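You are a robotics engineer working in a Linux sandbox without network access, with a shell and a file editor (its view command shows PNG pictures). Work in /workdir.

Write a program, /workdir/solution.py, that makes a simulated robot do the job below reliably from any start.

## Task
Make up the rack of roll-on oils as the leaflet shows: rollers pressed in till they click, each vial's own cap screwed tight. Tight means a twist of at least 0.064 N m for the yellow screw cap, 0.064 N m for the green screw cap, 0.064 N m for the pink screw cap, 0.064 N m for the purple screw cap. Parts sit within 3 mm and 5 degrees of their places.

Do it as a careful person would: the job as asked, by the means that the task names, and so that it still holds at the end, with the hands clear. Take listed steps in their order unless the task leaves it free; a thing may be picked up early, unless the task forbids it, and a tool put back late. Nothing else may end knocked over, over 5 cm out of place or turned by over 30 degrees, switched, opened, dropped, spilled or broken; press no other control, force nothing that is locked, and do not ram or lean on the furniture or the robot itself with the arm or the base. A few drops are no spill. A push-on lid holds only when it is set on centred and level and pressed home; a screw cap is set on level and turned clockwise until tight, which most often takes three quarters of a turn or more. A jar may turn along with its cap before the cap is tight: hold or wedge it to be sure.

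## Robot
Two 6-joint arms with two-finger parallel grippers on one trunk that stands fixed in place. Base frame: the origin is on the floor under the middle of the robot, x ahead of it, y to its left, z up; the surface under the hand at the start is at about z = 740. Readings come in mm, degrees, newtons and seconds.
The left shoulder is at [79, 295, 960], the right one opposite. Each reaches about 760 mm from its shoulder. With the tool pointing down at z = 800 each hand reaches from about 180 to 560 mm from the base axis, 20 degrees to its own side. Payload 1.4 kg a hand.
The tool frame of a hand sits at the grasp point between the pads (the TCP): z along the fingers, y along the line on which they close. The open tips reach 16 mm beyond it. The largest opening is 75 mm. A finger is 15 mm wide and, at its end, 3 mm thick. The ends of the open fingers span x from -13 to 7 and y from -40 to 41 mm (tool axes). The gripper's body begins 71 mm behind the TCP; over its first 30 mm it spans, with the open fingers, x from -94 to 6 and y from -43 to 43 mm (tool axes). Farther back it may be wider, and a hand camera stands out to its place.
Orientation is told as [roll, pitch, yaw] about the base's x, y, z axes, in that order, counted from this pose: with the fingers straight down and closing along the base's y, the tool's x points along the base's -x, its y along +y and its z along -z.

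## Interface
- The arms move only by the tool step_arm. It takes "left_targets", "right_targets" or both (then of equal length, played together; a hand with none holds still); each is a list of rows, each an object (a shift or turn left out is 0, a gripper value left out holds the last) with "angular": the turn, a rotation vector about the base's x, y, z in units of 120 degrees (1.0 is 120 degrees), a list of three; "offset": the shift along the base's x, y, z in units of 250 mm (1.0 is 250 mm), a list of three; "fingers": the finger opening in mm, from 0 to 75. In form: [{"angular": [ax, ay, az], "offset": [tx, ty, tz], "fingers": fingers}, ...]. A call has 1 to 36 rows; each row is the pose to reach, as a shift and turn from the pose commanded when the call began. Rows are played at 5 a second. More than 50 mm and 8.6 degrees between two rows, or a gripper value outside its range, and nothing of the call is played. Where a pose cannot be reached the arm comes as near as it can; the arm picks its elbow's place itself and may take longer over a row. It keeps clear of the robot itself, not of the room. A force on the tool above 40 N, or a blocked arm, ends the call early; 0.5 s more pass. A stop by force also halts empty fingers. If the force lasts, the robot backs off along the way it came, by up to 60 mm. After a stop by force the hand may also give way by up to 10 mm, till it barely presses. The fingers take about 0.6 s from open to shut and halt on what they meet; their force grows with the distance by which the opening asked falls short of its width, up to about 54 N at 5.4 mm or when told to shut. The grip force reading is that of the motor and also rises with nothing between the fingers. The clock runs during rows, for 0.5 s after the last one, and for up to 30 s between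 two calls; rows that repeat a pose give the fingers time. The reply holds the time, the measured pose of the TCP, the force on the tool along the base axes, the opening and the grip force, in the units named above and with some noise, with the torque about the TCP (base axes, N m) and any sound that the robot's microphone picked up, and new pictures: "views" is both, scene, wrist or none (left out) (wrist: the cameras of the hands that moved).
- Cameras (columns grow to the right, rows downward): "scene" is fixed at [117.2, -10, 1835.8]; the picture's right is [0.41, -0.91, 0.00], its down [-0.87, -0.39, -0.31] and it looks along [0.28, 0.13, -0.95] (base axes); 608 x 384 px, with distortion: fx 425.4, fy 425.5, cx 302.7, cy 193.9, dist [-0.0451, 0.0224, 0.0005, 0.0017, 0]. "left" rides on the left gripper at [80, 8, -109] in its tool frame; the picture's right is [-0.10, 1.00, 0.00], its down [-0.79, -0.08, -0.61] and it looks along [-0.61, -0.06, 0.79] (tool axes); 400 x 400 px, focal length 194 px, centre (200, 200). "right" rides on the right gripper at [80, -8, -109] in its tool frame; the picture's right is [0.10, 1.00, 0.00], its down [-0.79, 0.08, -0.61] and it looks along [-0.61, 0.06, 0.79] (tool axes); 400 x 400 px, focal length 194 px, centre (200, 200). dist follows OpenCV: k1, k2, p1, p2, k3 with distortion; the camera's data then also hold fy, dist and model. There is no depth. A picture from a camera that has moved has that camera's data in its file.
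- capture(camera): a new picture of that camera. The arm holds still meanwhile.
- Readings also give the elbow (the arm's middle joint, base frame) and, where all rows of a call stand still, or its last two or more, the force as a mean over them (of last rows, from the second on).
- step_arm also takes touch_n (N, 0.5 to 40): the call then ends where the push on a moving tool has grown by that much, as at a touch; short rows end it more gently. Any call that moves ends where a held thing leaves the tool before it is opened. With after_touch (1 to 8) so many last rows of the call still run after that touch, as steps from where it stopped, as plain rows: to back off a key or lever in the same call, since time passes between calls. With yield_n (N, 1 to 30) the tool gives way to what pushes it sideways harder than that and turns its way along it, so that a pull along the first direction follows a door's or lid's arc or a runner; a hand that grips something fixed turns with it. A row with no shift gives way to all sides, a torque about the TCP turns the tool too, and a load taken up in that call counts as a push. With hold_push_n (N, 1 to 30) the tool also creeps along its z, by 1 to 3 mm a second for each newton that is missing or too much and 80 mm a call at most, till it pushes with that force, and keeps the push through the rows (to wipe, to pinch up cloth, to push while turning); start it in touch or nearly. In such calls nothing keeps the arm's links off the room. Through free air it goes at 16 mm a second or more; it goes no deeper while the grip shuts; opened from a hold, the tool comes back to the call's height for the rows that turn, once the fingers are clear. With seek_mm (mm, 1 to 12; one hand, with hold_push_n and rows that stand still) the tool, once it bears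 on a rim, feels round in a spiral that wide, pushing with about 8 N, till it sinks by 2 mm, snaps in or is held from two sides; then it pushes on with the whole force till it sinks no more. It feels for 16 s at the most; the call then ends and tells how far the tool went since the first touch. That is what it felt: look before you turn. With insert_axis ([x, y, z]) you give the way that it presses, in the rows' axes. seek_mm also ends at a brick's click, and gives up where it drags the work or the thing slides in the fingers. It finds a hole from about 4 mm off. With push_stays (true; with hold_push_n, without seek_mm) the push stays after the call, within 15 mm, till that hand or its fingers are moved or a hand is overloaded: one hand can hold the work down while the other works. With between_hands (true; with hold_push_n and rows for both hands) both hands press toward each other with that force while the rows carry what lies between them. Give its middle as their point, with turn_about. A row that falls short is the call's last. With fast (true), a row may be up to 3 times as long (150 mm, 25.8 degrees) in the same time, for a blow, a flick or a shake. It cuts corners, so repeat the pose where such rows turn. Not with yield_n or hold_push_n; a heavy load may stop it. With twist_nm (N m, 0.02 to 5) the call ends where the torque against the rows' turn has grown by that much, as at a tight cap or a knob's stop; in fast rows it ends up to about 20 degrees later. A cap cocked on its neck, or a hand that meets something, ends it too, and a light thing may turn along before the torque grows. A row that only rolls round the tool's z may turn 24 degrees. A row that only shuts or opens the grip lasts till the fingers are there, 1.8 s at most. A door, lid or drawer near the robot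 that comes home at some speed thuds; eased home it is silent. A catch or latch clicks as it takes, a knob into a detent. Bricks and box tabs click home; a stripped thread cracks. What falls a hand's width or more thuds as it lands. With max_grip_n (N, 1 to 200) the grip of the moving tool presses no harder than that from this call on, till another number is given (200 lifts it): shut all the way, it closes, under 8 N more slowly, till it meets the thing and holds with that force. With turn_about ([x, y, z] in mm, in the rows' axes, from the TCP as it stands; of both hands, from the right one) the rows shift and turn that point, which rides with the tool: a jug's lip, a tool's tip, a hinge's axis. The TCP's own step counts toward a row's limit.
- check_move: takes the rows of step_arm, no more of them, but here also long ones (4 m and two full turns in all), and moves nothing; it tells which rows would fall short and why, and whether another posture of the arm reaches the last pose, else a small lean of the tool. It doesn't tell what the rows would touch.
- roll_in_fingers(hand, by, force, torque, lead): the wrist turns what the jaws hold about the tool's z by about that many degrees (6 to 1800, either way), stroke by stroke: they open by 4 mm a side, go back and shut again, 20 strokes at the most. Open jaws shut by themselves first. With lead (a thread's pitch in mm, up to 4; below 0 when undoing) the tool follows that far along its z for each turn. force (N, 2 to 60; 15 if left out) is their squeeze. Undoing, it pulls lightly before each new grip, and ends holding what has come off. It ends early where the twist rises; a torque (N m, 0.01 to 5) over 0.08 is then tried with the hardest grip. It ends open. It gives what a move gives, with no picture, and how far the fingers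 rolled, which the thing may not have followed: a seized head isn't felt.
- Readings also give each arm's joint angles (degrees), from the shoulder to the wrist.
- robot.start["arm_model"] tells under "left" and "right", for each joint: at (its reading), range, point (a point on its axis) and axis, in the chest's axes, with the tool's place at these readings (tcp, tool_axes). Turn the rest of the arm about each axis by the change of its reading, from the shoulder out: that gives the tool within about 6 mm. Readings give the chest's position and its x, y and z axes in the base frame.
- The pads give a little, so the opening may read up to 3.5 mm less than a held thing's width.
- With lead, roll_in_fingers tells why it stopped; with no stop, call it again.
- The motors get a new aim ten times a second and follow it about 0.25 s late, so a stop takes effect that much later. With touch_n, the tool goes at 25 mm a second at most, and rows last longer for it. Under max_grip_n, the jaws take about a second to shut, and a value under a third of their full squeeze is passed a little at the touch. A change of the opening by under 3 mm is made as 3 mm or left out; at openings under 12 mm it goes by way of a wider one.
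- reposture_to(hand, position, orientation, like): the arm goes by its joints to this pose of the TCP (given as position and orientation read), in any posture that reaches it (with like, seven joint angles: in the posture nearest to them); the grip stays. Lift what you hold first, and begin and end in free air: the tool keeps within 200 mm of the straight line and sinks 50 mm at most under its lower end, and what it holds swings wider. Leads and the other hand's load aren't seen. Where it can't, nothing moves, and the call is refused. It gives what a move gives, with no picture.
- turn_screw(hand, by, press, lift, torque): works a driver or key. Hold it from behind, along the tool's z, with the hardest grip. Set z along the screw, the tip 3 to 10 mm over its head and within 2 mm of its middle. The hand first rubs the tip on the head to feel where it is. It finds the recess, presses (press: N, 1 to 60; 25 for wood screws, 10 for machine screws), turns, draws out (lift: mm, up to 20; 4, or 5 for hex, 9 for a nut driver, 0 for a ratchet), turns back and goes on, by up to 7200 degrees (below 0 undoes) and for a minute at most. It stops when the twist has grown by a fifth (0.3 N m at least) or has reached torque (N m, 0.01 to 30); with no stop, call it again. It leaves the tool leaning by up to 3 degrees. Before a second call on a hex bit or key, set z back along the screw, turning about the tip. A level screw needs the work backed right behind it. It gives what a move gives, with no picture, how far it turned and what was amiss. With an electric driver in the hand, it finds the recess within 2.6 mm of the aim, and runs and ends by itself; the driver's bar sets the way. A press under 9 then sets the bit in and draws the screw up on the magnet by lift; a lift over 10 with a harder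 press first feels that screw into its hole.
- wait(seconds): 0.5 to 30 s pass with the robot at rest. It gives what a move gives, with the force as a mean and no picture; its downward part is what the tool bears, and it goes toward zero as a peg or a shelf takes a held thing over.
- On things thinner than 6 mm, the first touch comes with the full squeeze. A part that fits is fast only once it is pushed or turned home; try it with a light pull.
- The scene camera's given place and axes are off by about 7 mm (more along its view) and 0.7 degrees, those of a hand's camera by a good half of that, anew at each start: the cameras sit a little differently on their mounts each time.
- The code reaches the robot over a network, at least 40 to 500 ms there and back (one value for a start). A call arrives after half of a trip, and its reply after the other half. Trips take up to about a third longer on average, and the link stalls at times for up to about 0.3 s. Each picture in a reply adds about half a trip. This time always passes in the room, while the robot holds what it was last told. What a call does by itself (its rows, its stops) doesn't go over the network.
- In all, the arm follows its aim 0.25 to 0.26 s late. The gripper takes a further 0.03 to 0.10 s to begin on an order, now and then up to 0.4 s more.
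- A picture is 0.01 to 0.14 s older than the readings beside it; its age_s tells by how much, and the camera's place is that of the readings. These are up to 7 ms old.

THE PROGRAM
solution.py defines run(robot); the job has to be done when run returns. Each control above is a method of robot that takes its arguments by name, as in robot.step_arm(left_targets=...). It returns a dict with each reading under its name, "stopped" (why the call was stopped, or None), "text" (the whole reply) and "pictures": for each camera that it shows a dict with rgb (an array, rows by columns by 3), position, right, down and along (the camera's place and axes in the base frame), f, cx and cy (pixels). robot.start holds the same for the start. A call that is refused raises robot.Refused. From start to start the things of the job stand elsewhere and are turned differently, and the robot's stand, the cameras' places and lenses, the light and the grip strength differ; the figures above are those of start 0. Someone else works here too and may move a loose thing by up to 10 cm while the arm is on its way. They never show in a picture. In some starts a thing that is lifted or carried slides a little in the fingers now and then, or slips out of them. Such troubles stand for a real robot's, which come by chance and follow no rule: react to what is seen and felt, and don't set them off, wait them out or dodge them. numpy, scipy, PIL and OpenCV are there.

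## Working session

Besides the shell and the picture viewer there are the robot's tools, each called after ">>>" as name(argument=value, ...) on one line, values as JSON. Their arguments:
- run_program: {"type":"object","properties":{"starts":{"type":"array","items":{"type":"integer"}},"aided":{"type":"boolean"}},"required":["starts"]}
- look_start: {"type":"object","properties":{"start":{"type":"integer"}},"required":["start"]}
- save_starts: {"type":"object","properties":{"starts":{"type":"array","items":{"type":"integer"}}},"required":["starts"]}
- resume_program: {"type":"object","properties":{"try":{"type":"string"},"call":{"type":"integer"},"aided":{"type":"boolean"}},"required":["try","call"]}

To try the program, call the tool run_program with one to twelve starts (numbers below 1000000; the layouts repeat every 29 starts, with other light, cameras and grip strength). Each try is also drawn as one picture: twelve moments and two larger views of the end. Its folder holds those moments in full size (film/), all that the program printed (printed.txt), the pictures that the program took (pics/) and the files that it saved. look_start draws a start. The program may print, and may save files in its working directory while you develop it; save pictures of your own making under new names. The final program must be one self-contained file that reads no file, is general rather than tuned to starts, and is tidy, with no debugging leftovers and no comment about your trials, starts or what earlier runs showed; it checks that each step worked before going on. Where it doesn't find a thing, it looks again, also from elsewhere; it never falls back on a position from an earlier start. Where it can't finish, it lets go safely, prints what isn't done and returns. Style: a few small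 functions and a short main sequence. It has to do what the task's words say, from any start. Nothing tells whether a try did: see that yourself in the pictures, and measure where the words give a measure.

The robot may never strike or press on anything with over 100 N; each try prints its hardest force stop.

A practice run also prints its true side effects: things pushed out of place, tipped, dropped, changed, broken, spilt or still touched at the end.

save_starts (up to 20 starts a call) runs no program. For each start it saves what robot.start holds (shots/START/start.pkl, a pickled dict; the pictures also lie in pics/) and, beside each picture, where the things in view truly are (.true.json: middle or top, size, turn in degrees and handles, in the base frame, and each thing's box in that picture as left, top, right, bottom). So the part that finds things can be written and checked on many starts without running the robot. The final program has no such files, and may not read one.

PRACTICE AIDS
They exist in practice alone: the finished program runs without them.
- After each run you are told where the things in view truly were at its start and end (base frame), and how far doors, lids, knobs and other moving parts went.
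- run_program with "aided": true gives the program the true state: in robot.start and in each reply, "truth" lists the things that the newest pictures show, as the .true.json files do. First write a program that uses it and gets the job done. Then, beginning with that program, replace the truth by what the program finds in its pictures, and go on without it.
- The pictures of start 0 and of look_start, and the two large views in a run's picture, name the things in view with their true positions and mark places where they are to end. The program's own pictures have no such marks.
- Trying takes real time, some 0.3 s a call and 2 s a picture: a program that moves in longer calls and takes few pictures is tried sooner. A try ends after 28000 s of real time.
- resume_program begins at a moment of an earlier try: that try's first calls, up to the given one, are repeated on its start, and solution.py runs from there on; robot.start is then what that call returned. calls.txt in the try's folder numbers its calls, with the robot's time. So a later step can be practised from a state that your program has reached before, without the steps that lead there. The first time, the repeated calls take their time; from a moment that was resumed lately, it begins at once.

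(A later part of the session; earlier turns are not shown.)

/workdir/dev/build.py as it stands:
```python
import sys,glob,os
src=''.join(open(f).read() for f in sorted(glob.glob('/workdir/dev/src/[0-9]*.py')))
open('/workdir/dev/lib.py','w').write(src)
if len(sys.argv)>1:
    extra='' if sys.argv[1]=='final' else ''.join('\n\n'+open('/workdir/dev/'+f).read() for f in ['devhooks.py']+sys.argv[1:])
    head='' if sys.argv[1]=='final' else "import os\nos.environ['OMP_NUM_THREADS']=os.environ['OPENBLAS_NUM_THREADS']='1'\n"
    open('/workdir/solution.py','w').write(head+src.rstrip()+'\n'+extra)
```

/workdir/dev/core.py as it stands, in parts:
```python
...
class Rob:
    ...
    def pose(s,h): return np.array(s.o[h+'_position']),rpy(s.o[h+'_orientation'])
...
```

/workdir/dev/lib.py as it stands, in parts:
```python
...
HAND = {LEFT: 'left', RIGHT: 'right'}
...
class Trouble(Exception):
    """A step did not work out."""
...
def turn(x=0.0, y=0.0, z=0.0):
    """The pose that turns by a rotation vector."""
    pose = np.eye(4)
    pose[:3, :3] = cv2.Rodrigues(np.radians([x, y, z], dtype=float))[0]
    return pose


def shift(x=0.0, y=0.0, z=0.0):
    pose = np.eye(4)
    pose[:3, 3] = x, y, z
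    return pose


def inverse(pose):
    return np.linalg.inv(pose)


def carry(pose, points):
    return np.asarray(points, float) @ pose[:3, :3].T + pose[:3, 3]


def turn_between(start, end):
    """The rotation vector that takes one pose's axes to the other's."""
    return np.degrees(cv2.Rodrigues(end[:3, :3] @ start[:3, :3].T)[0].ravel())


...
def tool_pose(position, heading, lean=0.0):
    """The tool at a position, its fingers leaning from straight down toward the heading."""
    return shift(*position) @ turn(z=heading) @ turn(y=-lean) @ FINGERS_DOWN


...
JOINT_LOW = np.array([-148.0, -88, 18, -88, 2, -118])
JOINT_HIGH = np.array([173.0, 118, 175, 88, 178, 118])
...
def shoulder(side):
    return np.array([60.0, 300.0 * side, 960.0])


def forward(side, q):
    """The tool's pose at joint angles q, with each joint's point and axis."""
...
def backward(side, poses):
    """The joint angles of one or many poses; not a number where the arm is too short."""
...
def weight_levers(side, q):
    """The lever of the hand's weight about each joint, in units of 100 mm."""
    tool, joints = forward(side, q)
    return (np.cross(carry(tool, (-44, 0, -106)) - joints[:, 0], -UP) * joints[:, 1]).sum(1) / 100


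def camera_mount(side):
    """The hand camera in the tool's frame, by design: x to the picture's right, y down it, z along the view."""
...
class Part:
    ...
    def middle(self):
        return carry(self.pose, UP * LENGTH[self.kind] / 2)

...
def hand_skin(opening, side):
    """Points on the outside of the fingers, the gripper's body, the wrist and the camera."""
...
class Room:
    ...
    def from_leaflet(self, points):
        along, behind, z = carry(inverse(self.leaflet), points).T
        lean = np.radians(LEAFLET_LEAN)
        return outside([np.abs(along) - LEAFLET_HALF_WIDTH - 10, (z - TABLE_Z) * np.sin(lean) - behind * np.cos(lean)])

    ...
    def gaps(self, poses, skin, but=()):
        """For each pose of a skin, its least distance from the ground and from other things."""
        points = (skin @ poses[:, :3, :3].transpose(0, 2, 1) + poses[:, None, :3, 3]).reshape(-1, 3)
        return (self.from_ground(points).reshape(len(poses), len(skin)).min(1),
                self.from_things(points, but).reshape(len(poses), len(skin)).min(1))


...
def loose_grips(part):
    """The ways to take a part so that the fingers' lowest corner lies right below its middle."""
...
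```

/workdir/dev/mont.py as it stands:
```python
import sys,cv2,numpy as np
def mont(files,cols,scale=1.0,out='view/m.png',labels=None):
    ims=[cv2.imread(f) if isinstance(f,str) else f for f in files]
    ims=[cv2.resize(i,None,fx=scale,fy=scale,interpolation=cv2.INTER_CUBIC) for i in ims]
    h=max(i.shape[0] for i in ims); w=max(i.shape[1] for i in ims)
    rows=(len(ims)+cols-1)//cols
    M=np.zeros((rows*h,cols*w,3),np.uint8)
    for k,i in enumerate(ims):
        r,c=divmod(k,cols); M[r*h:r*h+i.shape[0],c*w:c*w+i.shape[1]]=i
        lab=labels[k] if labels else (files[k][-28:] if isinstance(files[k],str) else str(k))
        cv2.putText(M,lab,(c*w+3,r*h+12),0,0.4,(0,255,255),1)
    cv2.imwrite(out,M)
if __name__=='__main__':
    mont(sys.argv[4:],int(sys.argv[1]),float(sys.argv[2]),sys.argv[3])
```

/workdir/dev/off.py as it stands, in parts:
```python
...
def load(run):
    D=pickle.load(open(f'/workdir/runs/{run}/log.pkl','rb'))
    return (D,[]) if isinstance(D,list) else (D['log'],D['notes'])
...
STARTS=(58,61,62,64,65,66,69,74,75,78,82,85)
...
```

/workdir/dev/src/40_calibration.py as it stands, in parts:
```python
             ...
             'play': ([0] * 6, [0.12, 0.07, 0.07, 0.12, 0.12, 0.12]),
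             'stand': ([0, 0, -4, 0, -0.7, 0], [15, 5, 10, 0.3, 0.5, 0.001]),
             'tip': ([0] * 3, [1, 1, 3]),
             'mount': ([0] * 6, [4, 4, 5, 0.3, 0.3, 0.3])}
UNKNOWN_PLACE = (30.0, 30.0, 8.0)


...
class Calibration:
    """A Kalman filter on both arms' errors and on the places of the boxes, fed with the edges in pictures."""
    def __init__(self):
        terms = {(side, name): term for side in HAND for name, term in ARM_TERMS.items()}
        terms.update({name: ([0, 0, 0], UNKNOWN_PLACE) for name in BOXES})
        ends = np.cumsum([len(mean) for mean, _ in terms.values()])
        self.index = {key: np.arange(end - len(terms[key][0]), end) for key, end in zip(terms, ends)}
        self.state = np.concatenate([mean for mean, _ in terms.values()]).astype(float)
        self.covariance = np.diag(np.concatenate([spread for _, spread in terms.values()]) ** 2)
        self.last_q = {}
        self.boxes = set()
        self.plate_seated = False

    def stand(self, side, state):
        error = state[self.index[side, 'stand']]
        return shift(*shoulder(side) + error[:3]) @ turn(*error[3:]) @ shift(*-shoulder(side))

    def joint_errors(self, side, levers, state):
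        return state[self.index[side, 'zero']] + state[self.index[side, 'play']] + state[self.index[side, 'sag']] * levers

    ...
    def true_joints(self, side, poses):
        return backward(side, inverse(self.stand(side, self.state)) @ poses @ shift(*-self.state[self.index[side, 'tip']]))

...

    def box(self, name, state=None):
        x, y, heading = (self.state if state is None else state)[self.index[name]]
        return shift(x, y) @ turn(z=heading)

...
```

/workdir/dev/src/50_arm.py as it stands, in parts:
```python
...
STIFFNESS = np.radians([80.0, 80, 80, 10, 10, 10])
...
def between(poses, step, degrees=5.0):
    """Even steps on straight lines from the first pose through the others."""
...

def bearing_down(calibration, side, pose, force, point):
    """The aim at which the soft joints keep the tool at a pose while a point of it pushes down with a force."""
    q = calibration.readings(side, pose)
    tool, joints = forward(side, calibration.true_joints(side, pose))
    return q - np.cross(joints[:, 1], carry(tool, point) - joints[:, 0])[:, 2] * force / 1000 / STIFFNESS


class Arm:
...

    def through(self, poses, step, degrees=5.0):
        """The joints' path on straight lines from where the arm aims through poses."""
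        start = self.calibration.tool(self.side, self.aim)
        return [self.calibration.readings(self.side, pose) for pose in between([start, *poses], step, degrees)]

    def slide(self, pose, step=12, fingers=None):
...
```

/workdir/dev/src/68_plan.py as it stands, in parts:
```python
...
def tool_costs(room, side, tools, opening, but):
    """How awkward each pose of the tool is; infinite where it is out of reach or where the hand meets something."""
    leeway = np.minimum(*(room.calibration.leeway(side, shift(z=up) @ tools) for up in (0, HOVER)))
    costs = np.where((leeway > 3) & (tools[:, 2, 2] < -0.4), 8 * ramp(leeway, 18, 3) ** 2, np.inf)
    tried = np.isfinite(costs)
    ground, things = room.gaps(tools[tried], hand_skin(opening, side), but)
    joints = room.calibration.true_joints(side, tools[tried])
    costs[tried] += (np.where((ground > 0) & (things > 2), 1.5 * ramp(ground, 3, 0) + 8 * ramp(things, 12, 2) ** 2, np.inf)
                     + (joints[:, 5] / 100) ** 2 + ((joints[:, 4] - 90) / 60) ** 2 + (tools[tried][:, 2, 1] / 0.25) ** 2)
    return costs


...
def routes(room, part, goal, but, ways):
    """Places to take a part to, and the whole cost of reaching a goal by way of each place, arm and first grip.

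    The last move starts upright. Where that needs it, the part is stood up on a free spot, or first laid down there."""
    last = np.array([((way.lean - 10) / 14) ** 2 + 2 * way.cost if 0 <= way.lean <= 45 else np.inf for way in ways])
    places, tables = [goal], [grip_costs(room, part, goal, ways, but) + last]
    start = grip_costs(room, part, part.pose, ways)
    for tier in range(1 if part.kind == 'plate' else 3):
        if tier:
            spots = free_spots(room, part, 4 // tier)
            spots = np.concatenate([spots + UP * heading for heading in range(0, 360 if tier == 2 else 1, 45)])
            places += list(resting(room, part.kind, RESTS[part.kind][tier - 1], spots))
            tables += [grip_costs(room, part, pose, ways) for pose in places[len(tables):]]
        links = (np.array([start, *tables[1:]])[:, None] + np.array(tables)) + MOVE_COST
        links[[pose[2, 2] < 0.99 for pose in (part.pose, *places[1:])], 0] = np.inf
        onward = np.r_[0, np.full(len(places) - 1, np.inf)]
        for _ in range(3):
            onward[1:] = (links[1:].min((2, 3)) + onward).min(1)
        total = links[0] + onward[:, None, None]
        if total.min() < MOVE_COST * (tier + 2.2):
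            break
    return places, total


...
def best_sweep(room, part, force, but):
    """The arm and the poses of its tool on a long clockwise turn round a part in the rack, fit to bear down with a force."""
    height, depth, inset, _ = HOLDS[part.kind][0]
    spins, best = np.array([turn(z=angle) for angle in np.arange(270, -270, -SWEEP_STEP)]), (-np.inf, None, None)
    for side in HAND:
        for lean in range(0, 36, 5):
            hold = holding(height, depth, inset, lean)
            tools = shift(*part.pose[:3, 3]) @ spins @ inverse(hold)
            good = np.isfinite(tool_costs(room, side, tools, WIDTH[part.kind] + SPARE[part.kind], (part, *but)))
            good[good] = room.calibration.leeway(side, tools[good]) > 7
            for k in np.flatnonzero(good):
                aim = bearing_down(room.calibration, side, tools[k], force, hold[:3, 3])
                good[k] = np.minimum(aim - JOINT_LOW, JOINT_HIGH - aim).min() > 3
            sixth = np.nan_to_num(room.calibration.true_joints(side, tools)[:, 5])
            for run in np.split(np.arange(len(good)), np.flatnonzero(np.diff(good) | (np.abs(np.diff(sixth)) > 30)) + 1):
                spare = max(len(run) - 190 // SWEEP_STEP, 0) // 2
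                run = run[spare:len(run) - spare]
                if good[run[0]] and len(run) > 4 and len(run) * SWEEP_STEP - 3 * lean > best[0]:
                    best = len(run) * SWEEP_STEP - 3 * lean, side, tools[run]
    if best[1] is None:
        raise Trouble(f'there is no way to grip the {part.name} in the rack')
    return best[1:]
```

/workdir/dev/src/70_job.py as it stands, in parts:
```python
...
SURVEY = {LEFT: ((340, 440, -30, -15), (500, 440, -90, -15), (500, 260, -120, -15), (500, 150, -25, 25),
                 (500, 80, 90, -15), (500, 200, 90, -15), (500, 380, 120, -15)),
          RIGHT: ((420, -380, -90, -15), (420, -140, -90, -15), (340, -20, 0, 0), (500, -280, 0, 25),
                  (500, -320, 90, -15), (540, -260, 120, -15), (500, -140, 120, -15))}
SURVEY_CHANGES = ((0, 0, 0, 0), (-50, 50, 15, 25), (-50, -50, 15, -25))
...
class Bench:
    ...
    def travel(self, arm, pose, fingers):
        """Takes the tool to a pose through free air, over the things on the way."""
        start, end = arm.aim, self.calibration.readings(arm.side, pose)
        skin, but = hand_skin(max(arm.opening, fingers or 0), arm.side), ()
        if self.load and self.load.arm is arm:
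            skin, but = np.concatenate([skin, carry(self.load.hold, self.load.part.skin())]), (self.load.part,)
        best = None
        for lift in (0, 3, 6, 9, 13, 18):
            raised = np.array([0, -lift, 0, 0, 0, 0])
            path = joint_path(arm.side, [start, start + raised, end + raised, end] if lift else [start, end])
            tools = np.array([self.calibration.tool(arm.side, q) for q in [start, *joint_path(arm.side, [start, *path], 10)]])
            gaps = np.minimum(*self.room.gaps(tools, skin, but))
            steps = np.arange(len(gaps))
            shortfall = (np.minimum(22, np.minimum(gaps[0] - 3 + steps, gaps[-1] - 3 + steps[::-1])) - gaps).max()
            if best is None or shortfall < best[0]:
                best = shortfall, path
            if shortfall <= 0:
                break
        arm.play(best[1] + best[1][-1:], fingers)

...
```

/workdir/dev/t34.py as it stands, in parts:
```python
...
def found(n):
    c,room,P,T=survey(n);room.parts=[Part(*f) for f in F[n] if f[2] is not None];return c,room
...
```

```bash
cd /workdir/dev; python3 - <<'E'
import re
def sub(f,a,b):
    s=open('src/'+f).read();assert s.count(a)==1,(f,a,s.count(a));open('src/'+f,'w').write(s.replace(a,b))
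s=open('src/40_calibration.py').read()
i=s.index('    def joint_errors(');j=s.index('    def box(self')
s=s[:i]+'''    def drift(self, side, poses, state=None):
        """The part of the joints' errors that acts like a shifted stand. It grows as the arm is stretched out."""
        small = self.stand(side, (self.state if state is None else state) / 1000)
        return np.nan_to_num(backward(side, small @ poses) - backward(side, poses)) * 1000

    def tool(self, side, q, levers=None, state=None):
        """The tool's true pose at the readings q."""
        state = self.state if state is None else state
        zero, play, sag, tip = (state[self.index[side, name]] for name in ('zero', 'play', 'sag', 'tip'))
        q = q + zero + play + sag * (weight_levers(side, q) if levers is None else levers)
        return forward(side, q + self.drift(side, forward(side, q)[0], state))[0] @ shift(*tip)

    def mount(self, side, state=None):
        error = (self.state if state is None else state)[self.index[side, 'mount']]
        return shift(*error[:3]) @ turn(*error[3:]) @ camera_mount(side)

    def rough_readings(self, side, poses):
        poses = inverse(self.stand(side, self.state)) @ poses @ shift(*-self.state[self.index[side, 'tip']])
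        return backward(side, poses) - self.state[self.index[side, 'zero']]

    def readings(self, side, pose):
        """The readings at which the tool truly has this pose."""
        aim = pose
        for _ in range(4):
            q = self.rough_readings(side, aim)
            if np.isnan(q).any():
                raise Trouble('a pose is out of reach')
            aim = pose @ inverse(self.tool(side, q)) @ aim
        return q

    def leeway(self, side, poses):
        """How many degrees each pose keeps from the nearest end of a joint and from a straight arm; below 0 out of reach."""
        true, read = backward(side, poses), self.rough_readings(side, poses)
        room = np.minimum(np.minimum(true, read) - JOINT_LOW, JOINT_HIGH - np.maximum(true, read)).min(-1)
        bent = read[..., 2] - 22 - np.linalg.norm(self.state[self.index[side, 'stand']][:2])
        return np.nan_to_num(np.minimum(room, bent), nan=-90.0)

'''+s[j:]
open('src/40_calibration.py','w').write(s)
sub('50_arm.py','''    q = calibration.readings(side, pose)
    tool, joints = forward(side, calibration.true_joints(side, pose))
    return q - np.cross(joints[:, 1], carry(tool, point) - joints[:, 0])[:, 2] * force / 1000 / STIFFNESS
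''','''    give, most = yielding(side, pose, point)
    return calibration.readings(side, pose) - give * min(force, most)
''')
sub('50_arm.py','''def bearing_down(''','''def yielding(side, pose, point):
    """How far the joints give for each newton that lifts a point of the tool, and the most that is not felt as a block."""
    q = backward(side, pose)
    joints = forward(side, q)[1]
    give = np.cross(joints[:, 1], carry(pose, point) - joints[:, 0])[:, 2] / 1000 / STIFFNESS
    return give, min(11.5 / np.abs(give).max(), 132 / np.linalg.norm((forward(side, q + give)[0] - pose)[:3, 3]))


def bearing_down(''')
sub('50_arm.py','''        return [self.calibration.readings(self.side, pose) for pose in between([start, *poses], step, degrees)]
''','''        return self.paced([self.calibration.readings(self.side, pose) for pose in between([start, *poses], step, degrees)])
''')
sub('50_arm.py','''    def through(self''','''    def paced(self, path):
        """A path with more rows where the joints' errors change, since these follow only slowly."""
        corners = [self.aim, *path]
        drifts = self.calibration.drift(self.side, np.array([forward(self.side, q)[0] for q in corners]))
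        counts = np.minimum(np.abs(np.diff(drifts, axis=0)).max(1) / 0.8, 20).astype(int) + 1
        return [q for start, end, count in zip(corners, path, counts) for q in np.linspace(start, end, count + 1)[1:]]

    def through(self''')
sub('70_job.py','arm.play(best[1] + best[1][-1:], fingers)','arm.play(arm.paced(best[1]) + best[1][-1:], fingers)')
sub('68_plan.py','joints = room.calibration.true_joints(side, tools[tried])','joints = backward(side, tools[tried])')
sub('68_plan.py','np.nan_to_num(room.calibration.true_joints(side, tools)[:, 5])','np.nan_to_num(backward(side, tools)[:, 5])')
sub('68_plan.py','((way.lean - 10) / 14) ** 2','((way.lean - 10) / 11) ** 2')
E
python3 build.py; cat t34.py; python3 - <<'E'
from off import *
c=Calibration()
for side in HAND:
    for ch in SURVEY_CHANGES: print(side,[tuple(backward(side,tool_pose(np.add((x,y,930),ch[:3]),h+ch[3],l))[[2,3]].round().tolist()) for x,y,h,l in SURVEY[side]])
E
```

```text
from t28 import *
F=pickle.load(open('found.pkl','rb'))
def found(n):
    c,room,P,T=survey(n);room.parts=[Part(*f) for f in F[n] if f[2] is not None];return c,room
if __name__=='__main__':
  for n in eval(sys.argv[1]):
    t0=time.time();out=[];c,room=found(n);B=c.box('base');sl=lambda col,z:B@shift(SLOT_X[col],0,z)
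    def do(p,goal,but):
        s,bad=chain(room,p,goal,but,0)
        if bad>5 or p.kind=='plate' and bad>3:out.append(s)
    do(Part('plate','plate',c.box('plate')@shift(z=749)),B@shift(z=LEDGE_Z),('base',));c.boxes.discard('plate');c.plate_seated=True
    V={p.colour:p for p in room.parts if p.kind=='vial'};R=dict(zip(COLOURS,[p for p in room.parts if p.kind=='roller']));C={p.colour:p for p in room.parts if p.kind=='cap'}
    for col in V:do(V[col],sl(col,755),('base',))
    for col in V:do(R[col],sl(col,823),(V[col],))
    for col in V:do(C[col],sl(col,822),(V[col],R.get(col)))
    print(n,n%29,round(time.time()-t0),'|'.join(out),flush=True)
1 [(89.0, 76.0), (66.0, 72.0), (79.0, 65.0), (79.0, 46.0), (60.0, 72.0), (67.0, 73.0), (74.0, 69.0)]
1 [(87.0, 81.0), (61.0, 81.0), (82.0, 72.0), (95.0, 45.0), (95.0, 57.0), (96.0, 61.0), (93.0, 60.0)]
1 [(111.0, 71.0), (97.0, 59.0), (99.0, 58.0), (83.0, 49.0), (48.0, 84.0), (65.0, 81.0), (78.0, 75.0)]
-1 [(81.0, 75.0), (94.0, 61.0), (68.0, 76.0), (87.0, 43.0), (63.0, 78.0), (64.0, 71.0), (56.0, 78.0)]
-1 [(88.0, 79.0), (89.0, 69.0), (59.0, 81.0), (97.0, 44.0), (91.0, 66.0), (88.0, 60.0), (77.0, 68.0)]
-1 [(96.0, 69.0), (117.0, 55.0), (94.0, 70.0), (98.0, 45.0), (66.0, 83.0), (67.0, 77.0), (65.0, 82.0)]
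```

```bash
cd /workdir/dev; cat t28.py; (python3 t34.py "STARTS[:6]" & python3 t34.py "STARTS[6:]"; wait) 2>&1 | cut -c1-900
```

```text
from off import *
import json,glob
def layout(n):
    T={}
    for f in glob.glob(f'../shots/{n}/pics/*.true.json')+glob.glob(f'../shots/{n+29}/pics/*.true.json'):
        for t in json.load(open(f))['things']:T.setdefault((t['name'],tuple(np.round(np.array(t['centre'])/12))) if 'insert' in t['name'] else t['name'],t)
    return list(T.values())
def world(n,flip):
    T=layout(n);c=Calibration();room=Room(c);room.parts=[];g=lambda k:[t for t in T if k in t['name']]
    for name in BOXES:
        if g(name) and name!='block' or name=='block' and g('roller block'):t=g(name)[0];c.set_box(name,(*t['centre'][:2],t['yaw']))
    if 'board' not in c.boxes: t=g('plate')[0] if n!=24 else g('base')[0];c.set_box('board',(555 if n==24 else 505,30 if n==24 else 80,-90))
    if 'block' not in c.boxes:x,y,h=c.state[c.index['board']];c.set_box('block',(x+55,y-228,h))
    if g('leaflet'):t=g('leaflet')[0];room.leaflet=shift(*t['centre'][:2])@turn(z=t['yaw'])@shift(y=-96)
    else: room.leaflet=c.box('board')@shift(y=180)
    for t in T:
        for k,key in (('vial','vial'),('cap','cap'),('roller','roller insert')):
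            if key in t['name']:
                tilt=t['tilt'] if 20<t['tilt']<80 or t['tilt']>100 else 90*(t['tilt']>45)
                room.parts.append(Part(k,t['name'].split()[0],shift(*t['centre'])@shift(z=.3)@turn(z=t['yaw']+90+180*flip)@turn(y=tilt)@shift(z=-LENGTH[k]/2)))
    return c,room
def chain(room,part,goal,but,flipcheck):
    s=f'{part.name}{part.middle[:2].round().astype(int).tolist()}T{round(np.degrees(np.arccos(part.pose[2,2])))}:';bad=0
    for k in range(6):
        try: side,g,pl=next_move(room,part,goal,but,0)
        except Trouble: part.pose=goal;return s+' FAIL',99
        c0=best_tools(room,side,part,g.frame(part),[g])[1][0];c1=best_tools(room,side,part,pl,[g],but if pl is goal else ())[1][0];bad=max(bad,c0+g.cost,c1)
        s+=f' {HAND[side][0]}{g.lean}{"L"*g.loose}({c0:.0f},{c1:.0f},{g.cost})';part.pose=pl@inverse(g.frame(part))@part.pose if g.loose else pl
        if pl is goal:break
    if part.kind=='cap':
        side,sw=best_sweep(room,part,28,but);lean=np.degrees(np.arccos(-sw[0][2,2]))
        if len(sw)<22: s+=f' sweep{6*len(sw)}@{lean:.0f}';bad=9
    return s,bad+(k>2)*9
if __name__=='__main__':
  for n in eval(sys.argv[1]):
    t0=time.time();out=[]
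    for flip in (0,1):
        c,room=world(n,flip);B=c.box('base');sl=lambda col,z:B@shift(SLOT_X[col],0,z)
        def do(p,goal,but):
            if flip and p.pose[2,2]>.99:p.pose=goal;return
            s,bad=chain(room,p,goal,but,flip)
            if bad>5 or p.kind=='plate' and bad>3:out.append(s)
        do(Part('plate','plate',c.box('plate')@shift(z=749)),B@shift(z=LEDGE_Z),('base',));c.boxes.discard('plate');c.plate_seated=True
        V={p.colour:p for p in room.parts if p.kind=='vial'};R=dict(zip(COLOURS,[p for p in room.parts if p.kind=='roller']));C={p.colour:p for p in room.parts if p.kind=='cap'}
        for col in V:do(V[col],sl(col,755),('base',))
        for col in R:do(R[col],sl(col,823),(V[col],))
        for col in C:do(C[col],sl(col,822),(V[col],R.get(col)))
    print(n,round(time.time()-t0),'|'.join(out),flush=True)
69 11 17 
58 0 25 roller[656, -173]T90: r130(6,1,2) l-45(0,1,2) l10(0,0,0)
74 16 16 
61 3 20 roller[677, -7]T90: l-40(5,0,2) l10(0,0,0)
75 17 26 roller[694, 122]T135: l45.0L(0,0,0) l140(1,0,2) r50(2,0,0) r15(0,0,0)
62 4 23 roller[645, -47]T90: l140(4,0,2) r50(2,0,0) l10(0,0,0)
78 20 31 
64 6 21 
82 24 15 
65 7 23 roller[694, 128]T90: l50.0L(1,0,6) r90(0,0,0) l50(2,0,0) r20(0,0,0)|purple cap[455, -206]T0: r20(0,0,0) sweep126@25
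66 8 16 roller[540, -89]T90: r-80(4,0,2) l50(2,0,0) l10(0,0,0)
85 27 24 roller[701, -43]T0: FAIL|pink cap[660, -311]T0: r40(0,0,0) l20(0,1,0) sweep126@25
```

```bash
cd /workdir/dev; cat > t40.py <<'E'
from off import *
S=pickle.load(open('survey.pkl','rb'));c=Calibration();X=[];Y=[]
for n in STARTS:
    st=S[n]['state'][0];W=S[n]['W']
    for s in HAND:
        T=shift(*-shoulder(s))@inverse(W)@c.stand(s,st)@shift(*shoulder(s));z=st[c.index[s,'zero']];r=turn_between(np.eye(4),T)
        print(n%29,s,T[:3,3].round(1),r,z,st[c.index[s,'sag']][1:5]);X.append(z*[s,1,1,1,s,s]);Y.append(np.r_[T[:3,3]*[1,s,1],r*[s,1,s]]);X[-1]=z
X,Y=np.array(X),np.array(Y)
for cols in ([3],[3,4],[1,2,3,4,5]):
    A=np.c_[X[:,cols],np.ones(len(X))];k=np.linalg.lstsq(A,Y,rcond=None)[0];print(cols);print(k.T[:3],(Y-A@k).std(0))
E
python3 t40.py
```

```text
0 1 [-21.5   1.3  -4. ] [ 0.15 -0.91  0.92] [ 0.38  0.   -0.76 -4.09 -1.78 -0.45] [ 0.13 -0.06  0.58  0.43]
0 -1 [10.9 -1.7 -4.3] [-0.04 -0.97  0.92] [ 0.02 -0.15  0.23  2.46  2.43  4.86] [0.08 0.06 0.62 0.54]
3 1 [-6.4 -5.5 -2.9] [-0.05 -0.64  0.41] [ 0.71  0.09 -0.52 -0.81  1.41 -5.06] [0.08 0.01 0.67 0.45]
3 -1 [-7.6 -0.1 -3.2] [-0.03 -0.94  0.41] [ 0.72 -0.2   0.08 -1.78  2.95  0.38] [0.08 0.05 0.64 0.51]
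4 1 [ 6.2  0.1 -3.7] [-0.03 -0.79  0.24] [ 0.05  0.09 -0.26  1.92 -0.36  0.3 ] [0.1  0.02 0.59 0.49]
4 -1 [12.  -1.5 -3.5] [ 0.09 -0.6   0.24] [-0.15 -0.07  0.15  3.01  0.25  0.85] [0.07 0.04 0.57 0.52]
6 1 [-4.4 -1.8 -2.8] [ 0.16 -1.07  0.37] [ 0.21 -0.01 -0.08 -0.82 -0.33 -1.66] [0.11 0.04 0.66 0.51]
6 -1 [ 0.6 -0.7 -0.3] [-0.09 -1.06  0.37] [-0.1   0.02  0.3  -0.23  1.11  2.63] [0.14 0.11 0.57 0.45]
7 1 [-6.6 -3.2 -0.6] [ 0.13 -1.08 -0.09] [ 0.53 -0.04 -0.16 -1.32  2.15 -2.25] [0.17 0.09 0.76 0.46]
7 -1 [6.9 0.9 1.6] [-0.12 -0.87 -0.09] [ 0.13  0.19  0.48  0.86 -0.61 -3.66] [0.1  0.1  0.67 0.46]
8 1 [-8.2 -0.8 -0.6] [ 0.14 -0.85  0.25] [-0.09 -0.04 -0.5  -1.44 -1.3  -2.9 ] [0.17 0.02 0.74 0.48]
8 -1 [-12.6  -1.3   0.2] [-0.17 -1.07  0.25] [ 0.08 -0.09  0.   -2.86  1.09  3.5 ] [0.16 0.05 0.56 0.5 ]
11 1 [-19.5  -1.   -2.8] [ 0.03 -0.77  0.06] [-0.12 -0.22 -0.48 -3.77  0.32  2.6 ] [0.13 0.   0.67 0.39]
11 -1 [ 1.7 -3.4 -1.7] [-0.04 -0.8   0.06] [-0.49 -0.    0.15  0.15 -1.67  0.47] [0.1  0.07 0.6  0.5 ]
16 1 [16.2  1.5 -4.5] [ 0.23 -1.07  0.11] [ 0.07 -0.01  0.09  3.7  -0.66 -0.91] [0.13 0.08 0.74 0.44]
16 -1 [ 6.3  1.  -0.5] [-0.02 -0.77  0.11] [ 0.24 -0.09  0.3   1.08  0.97 -1.56] [0.09 0.11 0.71 0.4 ]
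17 1 [ 8.2 -3.9 -3.8] [ 0.25 -1.43  0.13] [ 0.4   0.06 -0.13  2.38  1.11 -3.21] [0.17 0.06 0.82 0.42]
17 -1 [ 4.2 -3.3 -1. ] [-0.12 -1.1   0.13] [ 0.02  0.08  0.16  0.76 -0.26  2.94] [0.15 0.1  0.64 0.57]
20 1 [ 0.2  2.7 -0.8] [-0.04 -0.75 -0.64] [-0.24  0.11 -0.36  0.17  0.6   1.75] [0.16 0.06 0.69 0.44]
20 -1 [-0.9 -3.3 -0.3] [-0.36 -1.41 -0.64] [-0.55  0.15  0.31  0.05 -2.98  2.8 ] [0.17 0.09 0.6  0.49]
24 1 [10.4 -1.  -5. ] [-0.02 -1.    0.3 ] [ 0.14 -0.22 -0.12  2.59  0.11  0.77] [0.13 0.07 0.81 0.49]
24 -1 [ 4.  -1.6 -0.3] [-0.13 -0.95  0.3 ] [-0.21 -0.13  0.51  0.31 -0.27  0.27] [0.07 0.14 0.75 0.47]
27 1 [ 9.8 -0.7 -2.5] [ 0.46 -1.19  0.72] [-0.67  0.09  0.02  2.32 -3.64 -3.49] [0.15 0.1  0.77 0.45]
27 -1 [-12.9  -4.2  -0.7] [-0.15 -1.07  0.72] [-0.55 -0.06 -0.11 -2.72 -0.37  3.7 ] [0.19 0.   0.49 0.52]
[3]
[[ 4.62 -0.49]
 [-0.03  0.29]
 [-0.27 -1.98]] [1.61 2.36 1.65 0.13 0.2  0.44]
[3, 4]
[[ 4.63  0.11 -0.49]
 [-0.05 -0.51  0.3 ]
 [-0.28 -0.15 -1.98]] [1.6  2.22 1.63 0.1  0.2  0.34]
[1, 2, 3, 4, 5]
[[ 0.51  5.18  4.23  0.08 -0.08 -0.29]
 [ 1.86  1.27 -0.03 -0.63  0.71  0.29]
 [ 6.98  4.09 -0.65  0.04 -0.06 -1.7 ]] [0.76 1.09 0.97 0.1  0.19 0.24]
```

```bash
cd /workdir/dev; cat > t41.py <<'E'
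from t34 import *
for n,xy in ((85,(701,-43)),(65,(694,128)),(75,(694,122))):
    c,room=found(n);p=min(room.parts,key=lambda p:np.linalg.norm(p.middle[:2]-xy));W=pickle.load(open('survey.pkl','rb'))[n]['W'];print(n,p.middle,carry(inverse(W),p.middle),p.pose[:3,2],room.from_leaflet(p.middle[None]))
    for side in HAND:
        for lean in (40,45,47.5,50,52.5,55,60):
            g=[w for w in loose_grips(p) if w.lean==lean][0];best=None
            spins=np.array([turn(z=a) for a in np.arange(0,360,2.5)]);T=shift(*p.middle)@spins@inverse(g.hold);q=c.rough_readings(side,T);ph=backward(side,T)
            ok=np.nan_to_num(q[:,2]);k=np.argmax(ok);gr,th=room.gaps(T[k:k+1],hand_skin(g.opening,side),(p,))
            print('  ',side,lean,q[k].round(),ph[k,2].round(),'hover',c.rough_readings(side,shift(z=45)@T[k])[2].round(),'ground',gr,'things',th)
E
python3 t41.py
```

```text
85 [700.8 -43.  751. ] [698.13 -37.99 751.  ] [0. 0. 1.] [39.67]
   1 40 [ 33.  nan  nan  nan 113.  30.] nan hover nan ground [3.86] things [11.49]
   1 45 [ 34.  nan  nan  nan 116.  29.] nan hover nan ground [3.86] things [7.48]
   1 47.5 [ 34.  nan  nan  nan 117.  28.] nan hover nan ground [3.86] things [6.87]
   1 50 [ 34.  nan  nan  nan 118.  28.] nan hover nan ground [3.86] things [6.58]
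   1 52.5 [ 35.  nan  nan  nan 119.  27.] nan hover nan ground [-2.41] things [6.45]
   1 55 [30. 89. 23. 11. 92.  4.] nan hover 24.0 ground [-9.81] things [-14.86]
   1 60 [30. 82. 42. -5. 92.  4.] 26.0 hover 44.0 ground [-24.57] things [-15.97]
   -1 40 [ 25.  nan  nan  nan 105.  16.] nan hover nan ground [3.86] things [11.37]
   -1 45 [ 25.  nan  nan  nan 107.  15.] nan hover nan ground [3.86] things [7.33]
   -1 47.5 [ 26.  nan  nan  nan 108.  14.] nan hover nan ground [3.86] things [6.72]
   -1 50 [ 26.  nan  nan  nan 109.  14.] nan hover nan ground [3.86] things [6.43]
   -1 52.5 [22. 86. 28. 17. 89. -4.] 44.0 hover 28.0 ground [-2.41] things [15.52]
   -1 55 [22. 82. 39.  8. 89. -4.] 50.0 hover 39.0 ground [-9.81] things [15.32]
   -1 60 [22. 78. 50. -5. 89. -4.] 59.0 hover 52.0 ground [-24.57] things [14.16]
65 [694.  128.  748.4] [691.37 125.59 748.4 ] [0.69 0.72 0.  ] [31.63]
   1 40 [14. 86. 23. 34. 88.  2.] 31.0 hover nan ground [1.18] things [3.94]
   1 45 [14. 75. 46. 16. 88.  3.] 50.0 hover 45.0 ground [1.03] things [-0.58]
   1 47.5 [14. 73. 53.  9. 88.  3.] 56.0 hover 52.0 ground [0.64] things [-1.18]
   1 50 [14. 71. 58.  3. 88.  3.] 61.0 hover 58.0 ground [0.23] things [-1.46]
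   1 52.5 [14. 70. 63. -3. 88.  3.] 65.0 hover 63.0 ground [-5.01] things [-2.17]
   1 55 [14. 69. 67. -8. 88.  3.] 69.0 hover 67.0 ground [-12.41] things [-3.09]
   1 60 [ 14.  68.  73. -19.  88.   3.] 75.0 hover 74.0 ground [-27.17] things [-3.95]
   -1 40 [ 38.  nan  nan  nan 113.  35.] nan hover nan ground [1.26] things [3.63]
   -1 45 [ 39.  nan  nan  nan 116.  34.] nan hover nan ground [1.26] things [-4.22]
   -1 47.5 [ 39.  nan  nan  nan 118.  33.] nan hover nan ground [1.26] things [-4.83]
   -1 50 [ 39.  nan  nan  nan 119.  32.] nan hover nan ground [1.26] things [-5.12]
   -1 52.5 [ 40.  nan  nan  nan 121.  31.] nan hover nan ground [-5.01] things [-5.2]
   -1 55 [ 40.  nan  nan  nan 122.  30.] nan hover nan ground [-12.41] things [-6.25]
   -1 60 [ 41.  nan  nan  nan 125.  28.] nan hover nan ground [-27.17] things [-7.14]
75 [694.2 122.2 749.2] [696.2  119.79 749.2 ] [ 0.68 -0.21 -0.71] [48.94]
   1 40 [16. 78. 37. 24. 89.  4.] 29.0 hover 33.0 ground [2.06] things [15.74]
   1 45 [16. 72. 53.  9. 89.  4.] 48.0 hover 52.0 ground [2.06] things [7.35]
   1 47.5 [16. 70. 59.  3. 89.  4.] 55.0 hover 58.0 ground [2.06] things [7.34]
   1 50 [16. 68. 64. -3. 89.  4.] 60.0 hover 63.0 ground [2.06] things [7.65]
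   1 52.5 [16. 67. 68. -8. 89.  4.] 64.0 hover 68.0 ground [-4.21] things [7.71]
   1 55 [ 16.  66.  71. -14.  89.   4.] 68.0 hover 72.0 ground [-11.61] things [7.49]
   1 60 [ 16.  66.  78. -24.  90.   4.] 74.0 hover 78.0 ground [-26.37] things [6.27]
   -1 40 [ 37.  nan  nan  nan 113.  28.] nan hover nan ground [2.06] things [21.22]
   -1 45 [ 38.  nan  nan  nan 115.  26.] nan hover nan ground [2.06] things [17.25]
   -1 47.5 [ 38.  nan  nan  nan 117.  26.] nan hover nan ground [2.06] things [17.61]
   -1 50 [ 39.  nan  nan  nan 118.  25.] nan hover nan ground [2.06] things [17.93]
   -1 52.5 [ 39.  nan  nan  nan 120.  24.] nan hover nan ground [-4.21] things [17.99]
   -1 55 [ 39.  nan  nan  nan 121.  23.] nan hover nan ground [-11.61] things [17.77]
   -1 60 [ 40.  nan  nan  nan 124.  21.] nan hover nan ground [-26.37] things [16.51]
```

```bash
cd /workdir/dev; python3 - <<'E'
def sub(f,a,b):
    s=open('src/'+f).read();assert s.count(a)==1,(f,a,s.count(a));open('src/'+f,'w').write(s.replace(a,b))
sub('40_calibration.py',"""'stand': ([0, 0, -4, 0, -0.7, 0], [15, 5, 10, 0.3, 0.5, 0.001]),""","""'stand': ([0, 0, -2, 0, -0.95, 0], [2, 3, 3, 0.2, 0.3, 0.001]),""")
sub('40_calibration.py',"""UNKNOWN_PLACE = (30.0, 30.0, 8.0)
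""","""STAND_PER_WRIST_ZERO = 4.6
UNKNOWN_PLACE = (30.0, 30.0, 8.0)
""")
sub('40_calibration.py',"""        self.covariance = np.diag(np.concatenate([spread for _, spread in terms.values()]) ** 2)
""","""        root = np.diag(np.concatenate([spread for _, spread in terms.values()]))
        for side in HAND:
            root[self.index[side, 'stand'][0]] += STAND_PER_WRIST_ZERO * root[self.index[side, 'zero'][3]]
        self.covariance = root @ root.T
""")
E
cat > sub.py <<'E'
def sub(f,a,b):
    import glob
    f=glob.glob(f'/workdir/dev/src/{f}*')[0] if f[0].isdigit() else '/workdir/dev/'+f
    s=open(f).read();assert s.count(a)==1,(f,a,s.count(a));open(f,'w').write(s.replace(a,b))
E
python3 build.py; cat t32.py; grep -l "survey.pkl','wb'" *.py
```

```text
from off import *
out={}
for n in STARTS:
    c,room,P,T=survey(n);t0=time.time()
    room.parts=[Part('cap',k) for k in COLOURS]+[Part('vial',k) for k in COLOURS]+[Part('roller','white') for k in COLOURS]
    s=f'{n}'
    for part in room.parts:
        part.pose=search_part(room,part,P)
        if part.pose is None: s+=f' {part.name} MISSING';continue
        t=min([t for t in T if t['kind']==part.kind and (t['colour']==part.colour or part.kind=='vial')],key=lambda t:np.linalg.norm(t['mid']-part.middle))
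        tilt=np.degrees(np.arccos(part.pose[2,2]));d=part.middle-t['mid']
        if part.kind=='vial': part.colour=t['colour'];b=band_colours(part,apart(room,part,P));k=COLOURS.index(t['colour']);s+=f' {t["colour"][:2]} {b[k]:.2f}/{np.delete(b,k).max():.2f}'
        if abs(tilt-t['tilt'])>6 or np.abs(d).max()>2.5:s+=f" | {part.name} {t['centre']} T{t['tilt']} -> {tilt:.0f} {d.round(1)}"
    print(s,round(time.time()-t0),flush=True);out[n]=[(p.kind,p.colour,p.pose) for p in room.parts]
pickle.dump(out,open('found.pkl','wb'))
t22.py
```

```bash
cd /workdir/dev; grep -v "ease\|look base\|  load\|seated\|release\|press\|pick" ../runs/021_start22/trace.txt | cut -c1-170 | head -120
```

```text
   2     3 STEP seat_plate
  35    51 SURVEY {'block': [551.0, -48.0, 90.0], 'board': [497.0, 181.0, -90.0], 'plate': [537.0, 190.0, 90.0], 'base': [436.0, 181.0, 270.0]}
  35    51 plan plate left lean 10 cost 0  -> goal
  38    80   locate plate [537. 191. 756.] T0 | true T0 err [ 0.8 -0.2  0. ] [80. 27.]
  40    82   locate plate [537. 191. 756.] T0 | true T0 err [0.7 0.  0. ] [81. 29.]
  49    95   AIM ERROR plate [ 0.  -0.1] z 0.4 target [-0.7  0.7]
  53   109 STEP rack_vial yellow
  53   109 plan yellow vial left lean 10 cost 0  -> goal
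  55   112   locate yellow vial [470. 362. 786.] T0 | true T0 err [ 1.  -0.6  0. ] T0:0.50 T90:0.05 T90:-0.33
  57   114   locate yellow vial [470. 362. 786.] T0 | true T0 err [ 0.8 -0.6  0. ] T0:0.50 T90:0.01 T90:-0.22
  66   126   AIM ERROR vial [-1.2 -0.1] z 0.8 target [-0.6  1. ]
  72   141 STEP rack_vial green
  72   141 plan green vial left lean 10 cost 0  -> goal
  74   143   locate green vial [406. 335. 786.] T0 | true T0 err [0.7 0.3 0. ] T0:0.51 T90:0.01 T90:-0.60
  76   145   locate green vial [406. 335. 786.] T0 | true T0 err [0.7 0.3 0. ] T0:0.52 T90:0.03 T90:-0.50
  85   159   AIM ERROR vial [0.1 0.3] z 1.1 target [-0.4  0.1]
  91   174 STEP rack_vial pink
  91   174 plan pink vial left lean 25 cost 0  -> goal
  93   177   locate pink vial [607. 454. 786.] T0 | true T0 err [1.3 0.1 0. ] T0:0.29 T90:0.07 T90:-0.50
  95   179   locate pink vial [607. 454. 786.] T0 | true T0 err [1.3 0.1 0. ] T0:0.39 T90:0.24 T90:-0.40
 104   193   AIM ERROR vial [-2.3  0.7] z 0.4 target [-0.2  0.9]
 113   216 STEP rack_vial purple
 113   216 plan purple vial left lean 10 cost 0  -> goal
 115   220   locate purple vial [386. 403. 786.] T0 | true T0 err [-0.2  0.6  0. ] T0:-0.08 T90:-0.33 T90:-0.50
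 115   220 TROUBLE Trouble('the purple vial is no longer where it was')
 148   268 SURVEY {'block': [551.0, -48.0, 90.0], 'board': [497.0, 181.0, -90.0], 'base': [437.0, 182.0, 270.0]}
 148   268 plan purple vial left lean 10 cost 0  -> goal
 151   287   locate purple vial [387. 402. 786.] T0 | true T0 err [ 0.8 -0.4  0. ] T0:-0.11 T90:-0.32 T90:-0.74
 151   287 TROUBLE Trouble('the purple vial is no longer where it was')
 178   330 SURVEY {'block': [551.0, -48.0, 90.0], 'board': [497.0, 181.0, -90.0], 'base': [438.0, 182.0, 270.0]}
 178   330 plan purple vial left lean 10 cost 0  -> goal
 181   349   locate purple vial [388. 403. 786.] T0 | true T0 err [1.4 0.2 0. ] T0:-0.11 T90:-0.34 T90:-0.74
 181   349 TROUBLE Trouble('the purple vial is no longer where it was')
 208   391 SURVEY {'block': [551.0, -48.0, 90.0], 'board': [497.0, 181.0, -90.0], 'base': [438.0, 182.0, 270.0]}
 208   391 plan purple vial left lean 0 cost 0  -> goal
 211   412   locate purple vial [387. 403. 786.] T0 | true T0 err [ 1.2 -0.2  0. ] T0:0.13 T90:-0.24 T90:-0.72
 213   413   locate purple vial [387. 403. 786.] T0 | true T0 err [ 1.2 -0.2  0. ] T0:0.01 T90:-0.33 T90:-0.73
 213   413 TROUBLE Trouble('the purple vial is no longer where it was')
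 242   459 SURVEY {'block': [551.0, -48.0, 90.0], 'board': [497.0, 181.0, -90.0], 'base': [438.0, 181.0, 269.0]}
 242   459   odd roller [ 660. -551.  748.] T90 | true T0 err [  79.4 -426.3  -11.6]
 242   459 plan purple vial left lean 10 cost 0  -> goal
 245   477   locate purple vial [388. 402. 786.] T0 | true T0 err [ 1.4 -0.8  0. ] T0:-0.05 T90:-0.31 T90:-0.71
 245   477 TROUBLE Trouble('the purple vial is no longer where it was')
 272   518 SURVEY {'block': [551.0, -50.0, 90.0], 'board': [497.0, 181.0, -90.0], 'base': [438.0, 182.0, 270.0]}
 272   518 plan purple vial left lean 15 cost 0  -> goal
 275   535   locate purple vial [387. 402. 786.] T0 | true T0 err [ 1.2 -0.8  0. ] T0:-0.06 T90:-0.33 T90:-0.34
 275   535 TROUBLE Trouble('the purple vial is no longer where it was')
 308   584 SURVEY {'block': [551.0, -48.0, 89.0], 'board': [497.0, 181.0, -90.0], 'base': [437.0, 182.0, 270.0]}
 308   584 plan purple vial left lean 15 cost 0  -> goal
 311   603   locate purple vial [387. 403. 786.] T0 | true T0 err [ 1. -0.  0.] T0:-0.09 T90:-0.31 T90:-0.74
 311   603 TROUBLE Trouble('the purple vial is no longer where it was')
 311   603 STEP fit_roller yellow
 344   651 SURVEY {'block': [551.0, -48.0, 90.0], 'board': [497.0, 181.0, -90.0], 'base': [438.0, 182.0, 270.0]}
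 344   651 plan roller right lean 20 cost 0  -> [300. 120. 740.] T0
 346   667   locate roller [ 589. -126.  760.] T0 | true T0 err [ 8.4 -0.7  0. ] T0:1.30 T90:0.94 T90:0.88
 348   669   locate roller [ 589. -126.  760.] T0 | true T0 err [ -5.7 -26.6   0. ] T0:-0.06 T135:-0.15 T90:-0.19
 348   669 TROUBLE Trouble('the roller is no longer where it was')
 384   728 SURVEY {'block': [551.0, -48.0, 90.0], 'board': [497.0, 181.0, -90.0], 'base': [438.0, 182.0, 269.0]}
 384   728 plan roller right lean 25 cost 0  -> [300. 120. 740.] T0
 386   743   locate roller [624. -43. 760.] T0 | true T0 err [37.2  8.6  0. ] T0:0.97 T90:0.89 T135:0.85
 386   743 plan roller left lean 45 cost 0  -> [ 320. -140.  740.] T0
 389   757   locate roller [624. -43. 760.] T0 | true T0 err [37.2  8.6  0. ] T135:-0.31 T0:-0.33 T135:-0.39
 389   757 TROUBLE Trouble('the roller is no longer where it was')
 417   804 SURVEY {'block': [551.0, -48.0, 89.0], 'board': [498.0, 181.0, -90.0], 'base': [438.0, 182.0, 270.0]}
 417   804 plan roller right lean 25 cost 0  -> [300.  20. 740.] T0
 419   820   locate roller [588. -52. 760.] T0 | true T0 err [ 1.2 -1.2  0. ] T135:-0.18 T0:-0.20 T135:-0.38
 419   820 TROUBLE Trouble('the roller is no longer where it was')
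 448   870 SURVEY {'block': [551.0, -48.0, 89.0], 'board': [498.0, 181.0, -90.0], 'base': [438.0, 182.0, 270.0]}
 448   870 plan roller right lean 30 cost 0  -> [320. 120. 740.] T0
 450   887   locate roller [589. -53. 760.] T0 | true T0 err [ 1.8 -1.4  0. ] T0:1.31 T90:1.00 T90:0.90
 452   889   locate roller [589. -53. 760.] T0 | true T0 err [ 1.8 -1.4  0. ] T0:1.32 T90:1.11 T90:1.00
 461   910 plan roller left lean 0 cost 0  -> goal
 464   920   locate roller [323. 119. 751.] T0 | true T0 err [ 1.5 -0.8  0. ] T0:0.98 T135:0.53 T135:0.36
 466   922   locate roller [323. 120. 751.] T0 | true T0 err [ 1.3 -0.6  0. ] T0:1.08 T135:0.63 T135:0.40
 475   936   AIM ERROR roller [-0.5  0.3] z 0.8 target [-2.1  0.3]
 480   949    !! snap None
 485   958 STEP fit_roller green
 485   958 plan roller right lean 40 cost 0  -> goal
 488   967   locate roller [ 595. -100.  760.] T0 | true T0 err [ 0.7 -0.8  0. ] T0:1.24 T90:0.96 T90:0.88
 490   969   locate roller [ 595. -100.  760.] T0 | true T0 err [ 0.7 -0.6  0. ] T0:1.23 T90:1.08 T90:0.97
 499   983   AIM ERROR roller [2.2 2.4] z 0.3 target [-2.4 -1.1]
 503   994    !! None stopped in row 8 (right hand): the arm was blocked (hand on something outside); the commanded pose is now the measured one
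 503   994 TROUBLE Trouble('the right arm was stopped: stopped in row 8 (right hand): the arm was blocked (hand on something outside); the commanded pose is now the measu
 545  1065 SURVEY {'block': [551.0, -48.0, 89.0], 'board': [498.0, 181.0, -90.0], 'base': [438.0, 182.0, 269.0]}
 545  1065 plan roller right lean 40 cost 0  -> goal
 547  1079   locate roller [ 595. -100.  760.] T0 | true T0 err [ 0.7 -2.2  0. ] T0:1.28 T90:1.02 T135:0.95
 549  1081   locate roller [ 595. -100.  760.] T0 | true T0 err [ 0.5 -2.   0. ] T0:1.24 T90:1.12 T90:1.02
 558  1096   AIM ERROR roller [1.4 0.7] z 0.7 target [-1.4  0.1]
 563  1109    !! None stopped in row 8 (right hand): the arm was blocked (hand on something outside); the commanded pose is now the measured one
 563  1109 TROUBLE Trouble('the right arm was stopped: stopped in row 8 (right hand): the arm was blocked (hand on something outside); the commanded pose is now the measu
 599  1174 SURVEY {'block': [551.0, -48.0, 89.0], 'board': [498.0, 181.0, -90.0], 'base': [439.0, 182.0, 269.0]}
 599  1174 plan roller right lean 40 cost 0  -> goal
 601  1187   locate roller [ 596. -100.  760.] T0 | true T0 err [ 0.9 -2.2  0. ] T0:1.22 T90:0.96 T90:0.90
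 603  1189   locate roller [ 596. -100.  760.] T0 | true T0 err [ 1.1 -2.2  0. ] T0:1.24 T90:1.08 T90:0.99
 612  1204   AIM ERROR roller [ 1.  -0.4] z 0.1 target [-1.7  0.3]
 616  1215    !! None stopped in row 8 (right hand): the arm was blocked (hand on something outside); the commanded pose is now the measured one
 616  1215 TROUBLE Trouble('the right arm was stopped: stopped in row 8 (right hand): the arm was blocked (hand on something outside); the commanded pose is now the measu
 652  1279 SURVEY {'block': [551.0, -48.0, 89.0], 'board': [498.0, 181.0, -90.0], 'base': [439.0, 183.0, 269.0]}
 652  1279 plan roller right lean 40 cost 0  -> goal
 654  1295   locate roller [ 595. -101.  760.] T0 | true T0 err [ 1.5 -2.   0. ] T0:1.28 T90:0.99 T135:0.90
 656  1297   locate roller [ 595. -101.  760.] T0 | true T0 err [ 1.5 -2.   0. ] T0:1.26 T90:1.10 T135:1.00
 665  1311   AIM ERROR roller [-1.   0.3] z -0.1 target [-0.6  0.2]
 669  1323    !! snap stopped in row 8 (right hand): the arm was blocked (hand on something outside); the commanded pose is now the measured one
 669  1323 TROUBLE Trouble('the right arm was stopped: stopped in row 8 (right hand): the arm was blocked (hand on something outside); the commanded pose is now the measu
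 705  1389 SURVEY {'block': [361.0, 101.0, 90.0], 'board': [498.0, 181.0, -90.0], 'base': [440.0, 183.0, 269.0]}
 705  1389   odd purple vial [666. -66. 754.] T90 | true T90 err [ 3.1 -2.   0.5] green oil vial
 705  1389   odd roller [ 656. -558.  748.] T90 | true T90 err [ -46.5 -495.8   -5.6]
 705  1389   odd roller [ 672. -547.  749.] T135 | true T90 err [ -31.1 -485.    -4.8]
 705  1389 plan roller left lean 20 cost 0  -> goal
 708  1410   locate roller [604. 187. 760.] T0 | true T0 err [ 1.8 -0.6  0. ] T0:1.20 T135:0.83 T90:0.62
 710  1412   locate roller [604. 188. 760.] T0 | true T0 err [ 1.8 -0.2  0. ] T0:1.28 T135:0.86 T90:0.73
 719  1426   AIM ERROR roller [ 1.2 55.9] z 0.3 target [ -2.6 -54.6]
 743  1478 TROUBLE Trouble('the roller does not click into the green vial')
 772  1524 SURVEY {'block': [361.0, 104.0, 89.0], 'board': [498.0, 181.0, -91.0], 'base': [440.0, 183.0, 269.0]}
 772  1524   odd purple vial [666. -65. 754.] T90 | true T90 err [ 2.8 -1.2  0.5] green oil vial
 772  1524   odd roller [ 655. -550.  748.] T90 | true T90 err [ -47.7 -488.2   -5.6]
 787  1568 TROUBLE Trouble('the roller does not click into the green vial')
 822  1621 SURVEY {'block': [554.0, -152.0, 57.0], 'board': [498.0, 181.0, -90.0], 'base': [439.0, 184.0, 269.0]}
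 822  1621   odd purple vial [666. -64. 754.] T90 | true T90 err [ 3.1 -0.9  0.5] green oil vial
 822  1621   odd roller [ 570. -545.  748.] T90 | true T90 err [-132.5 -483.    -5.6]
```

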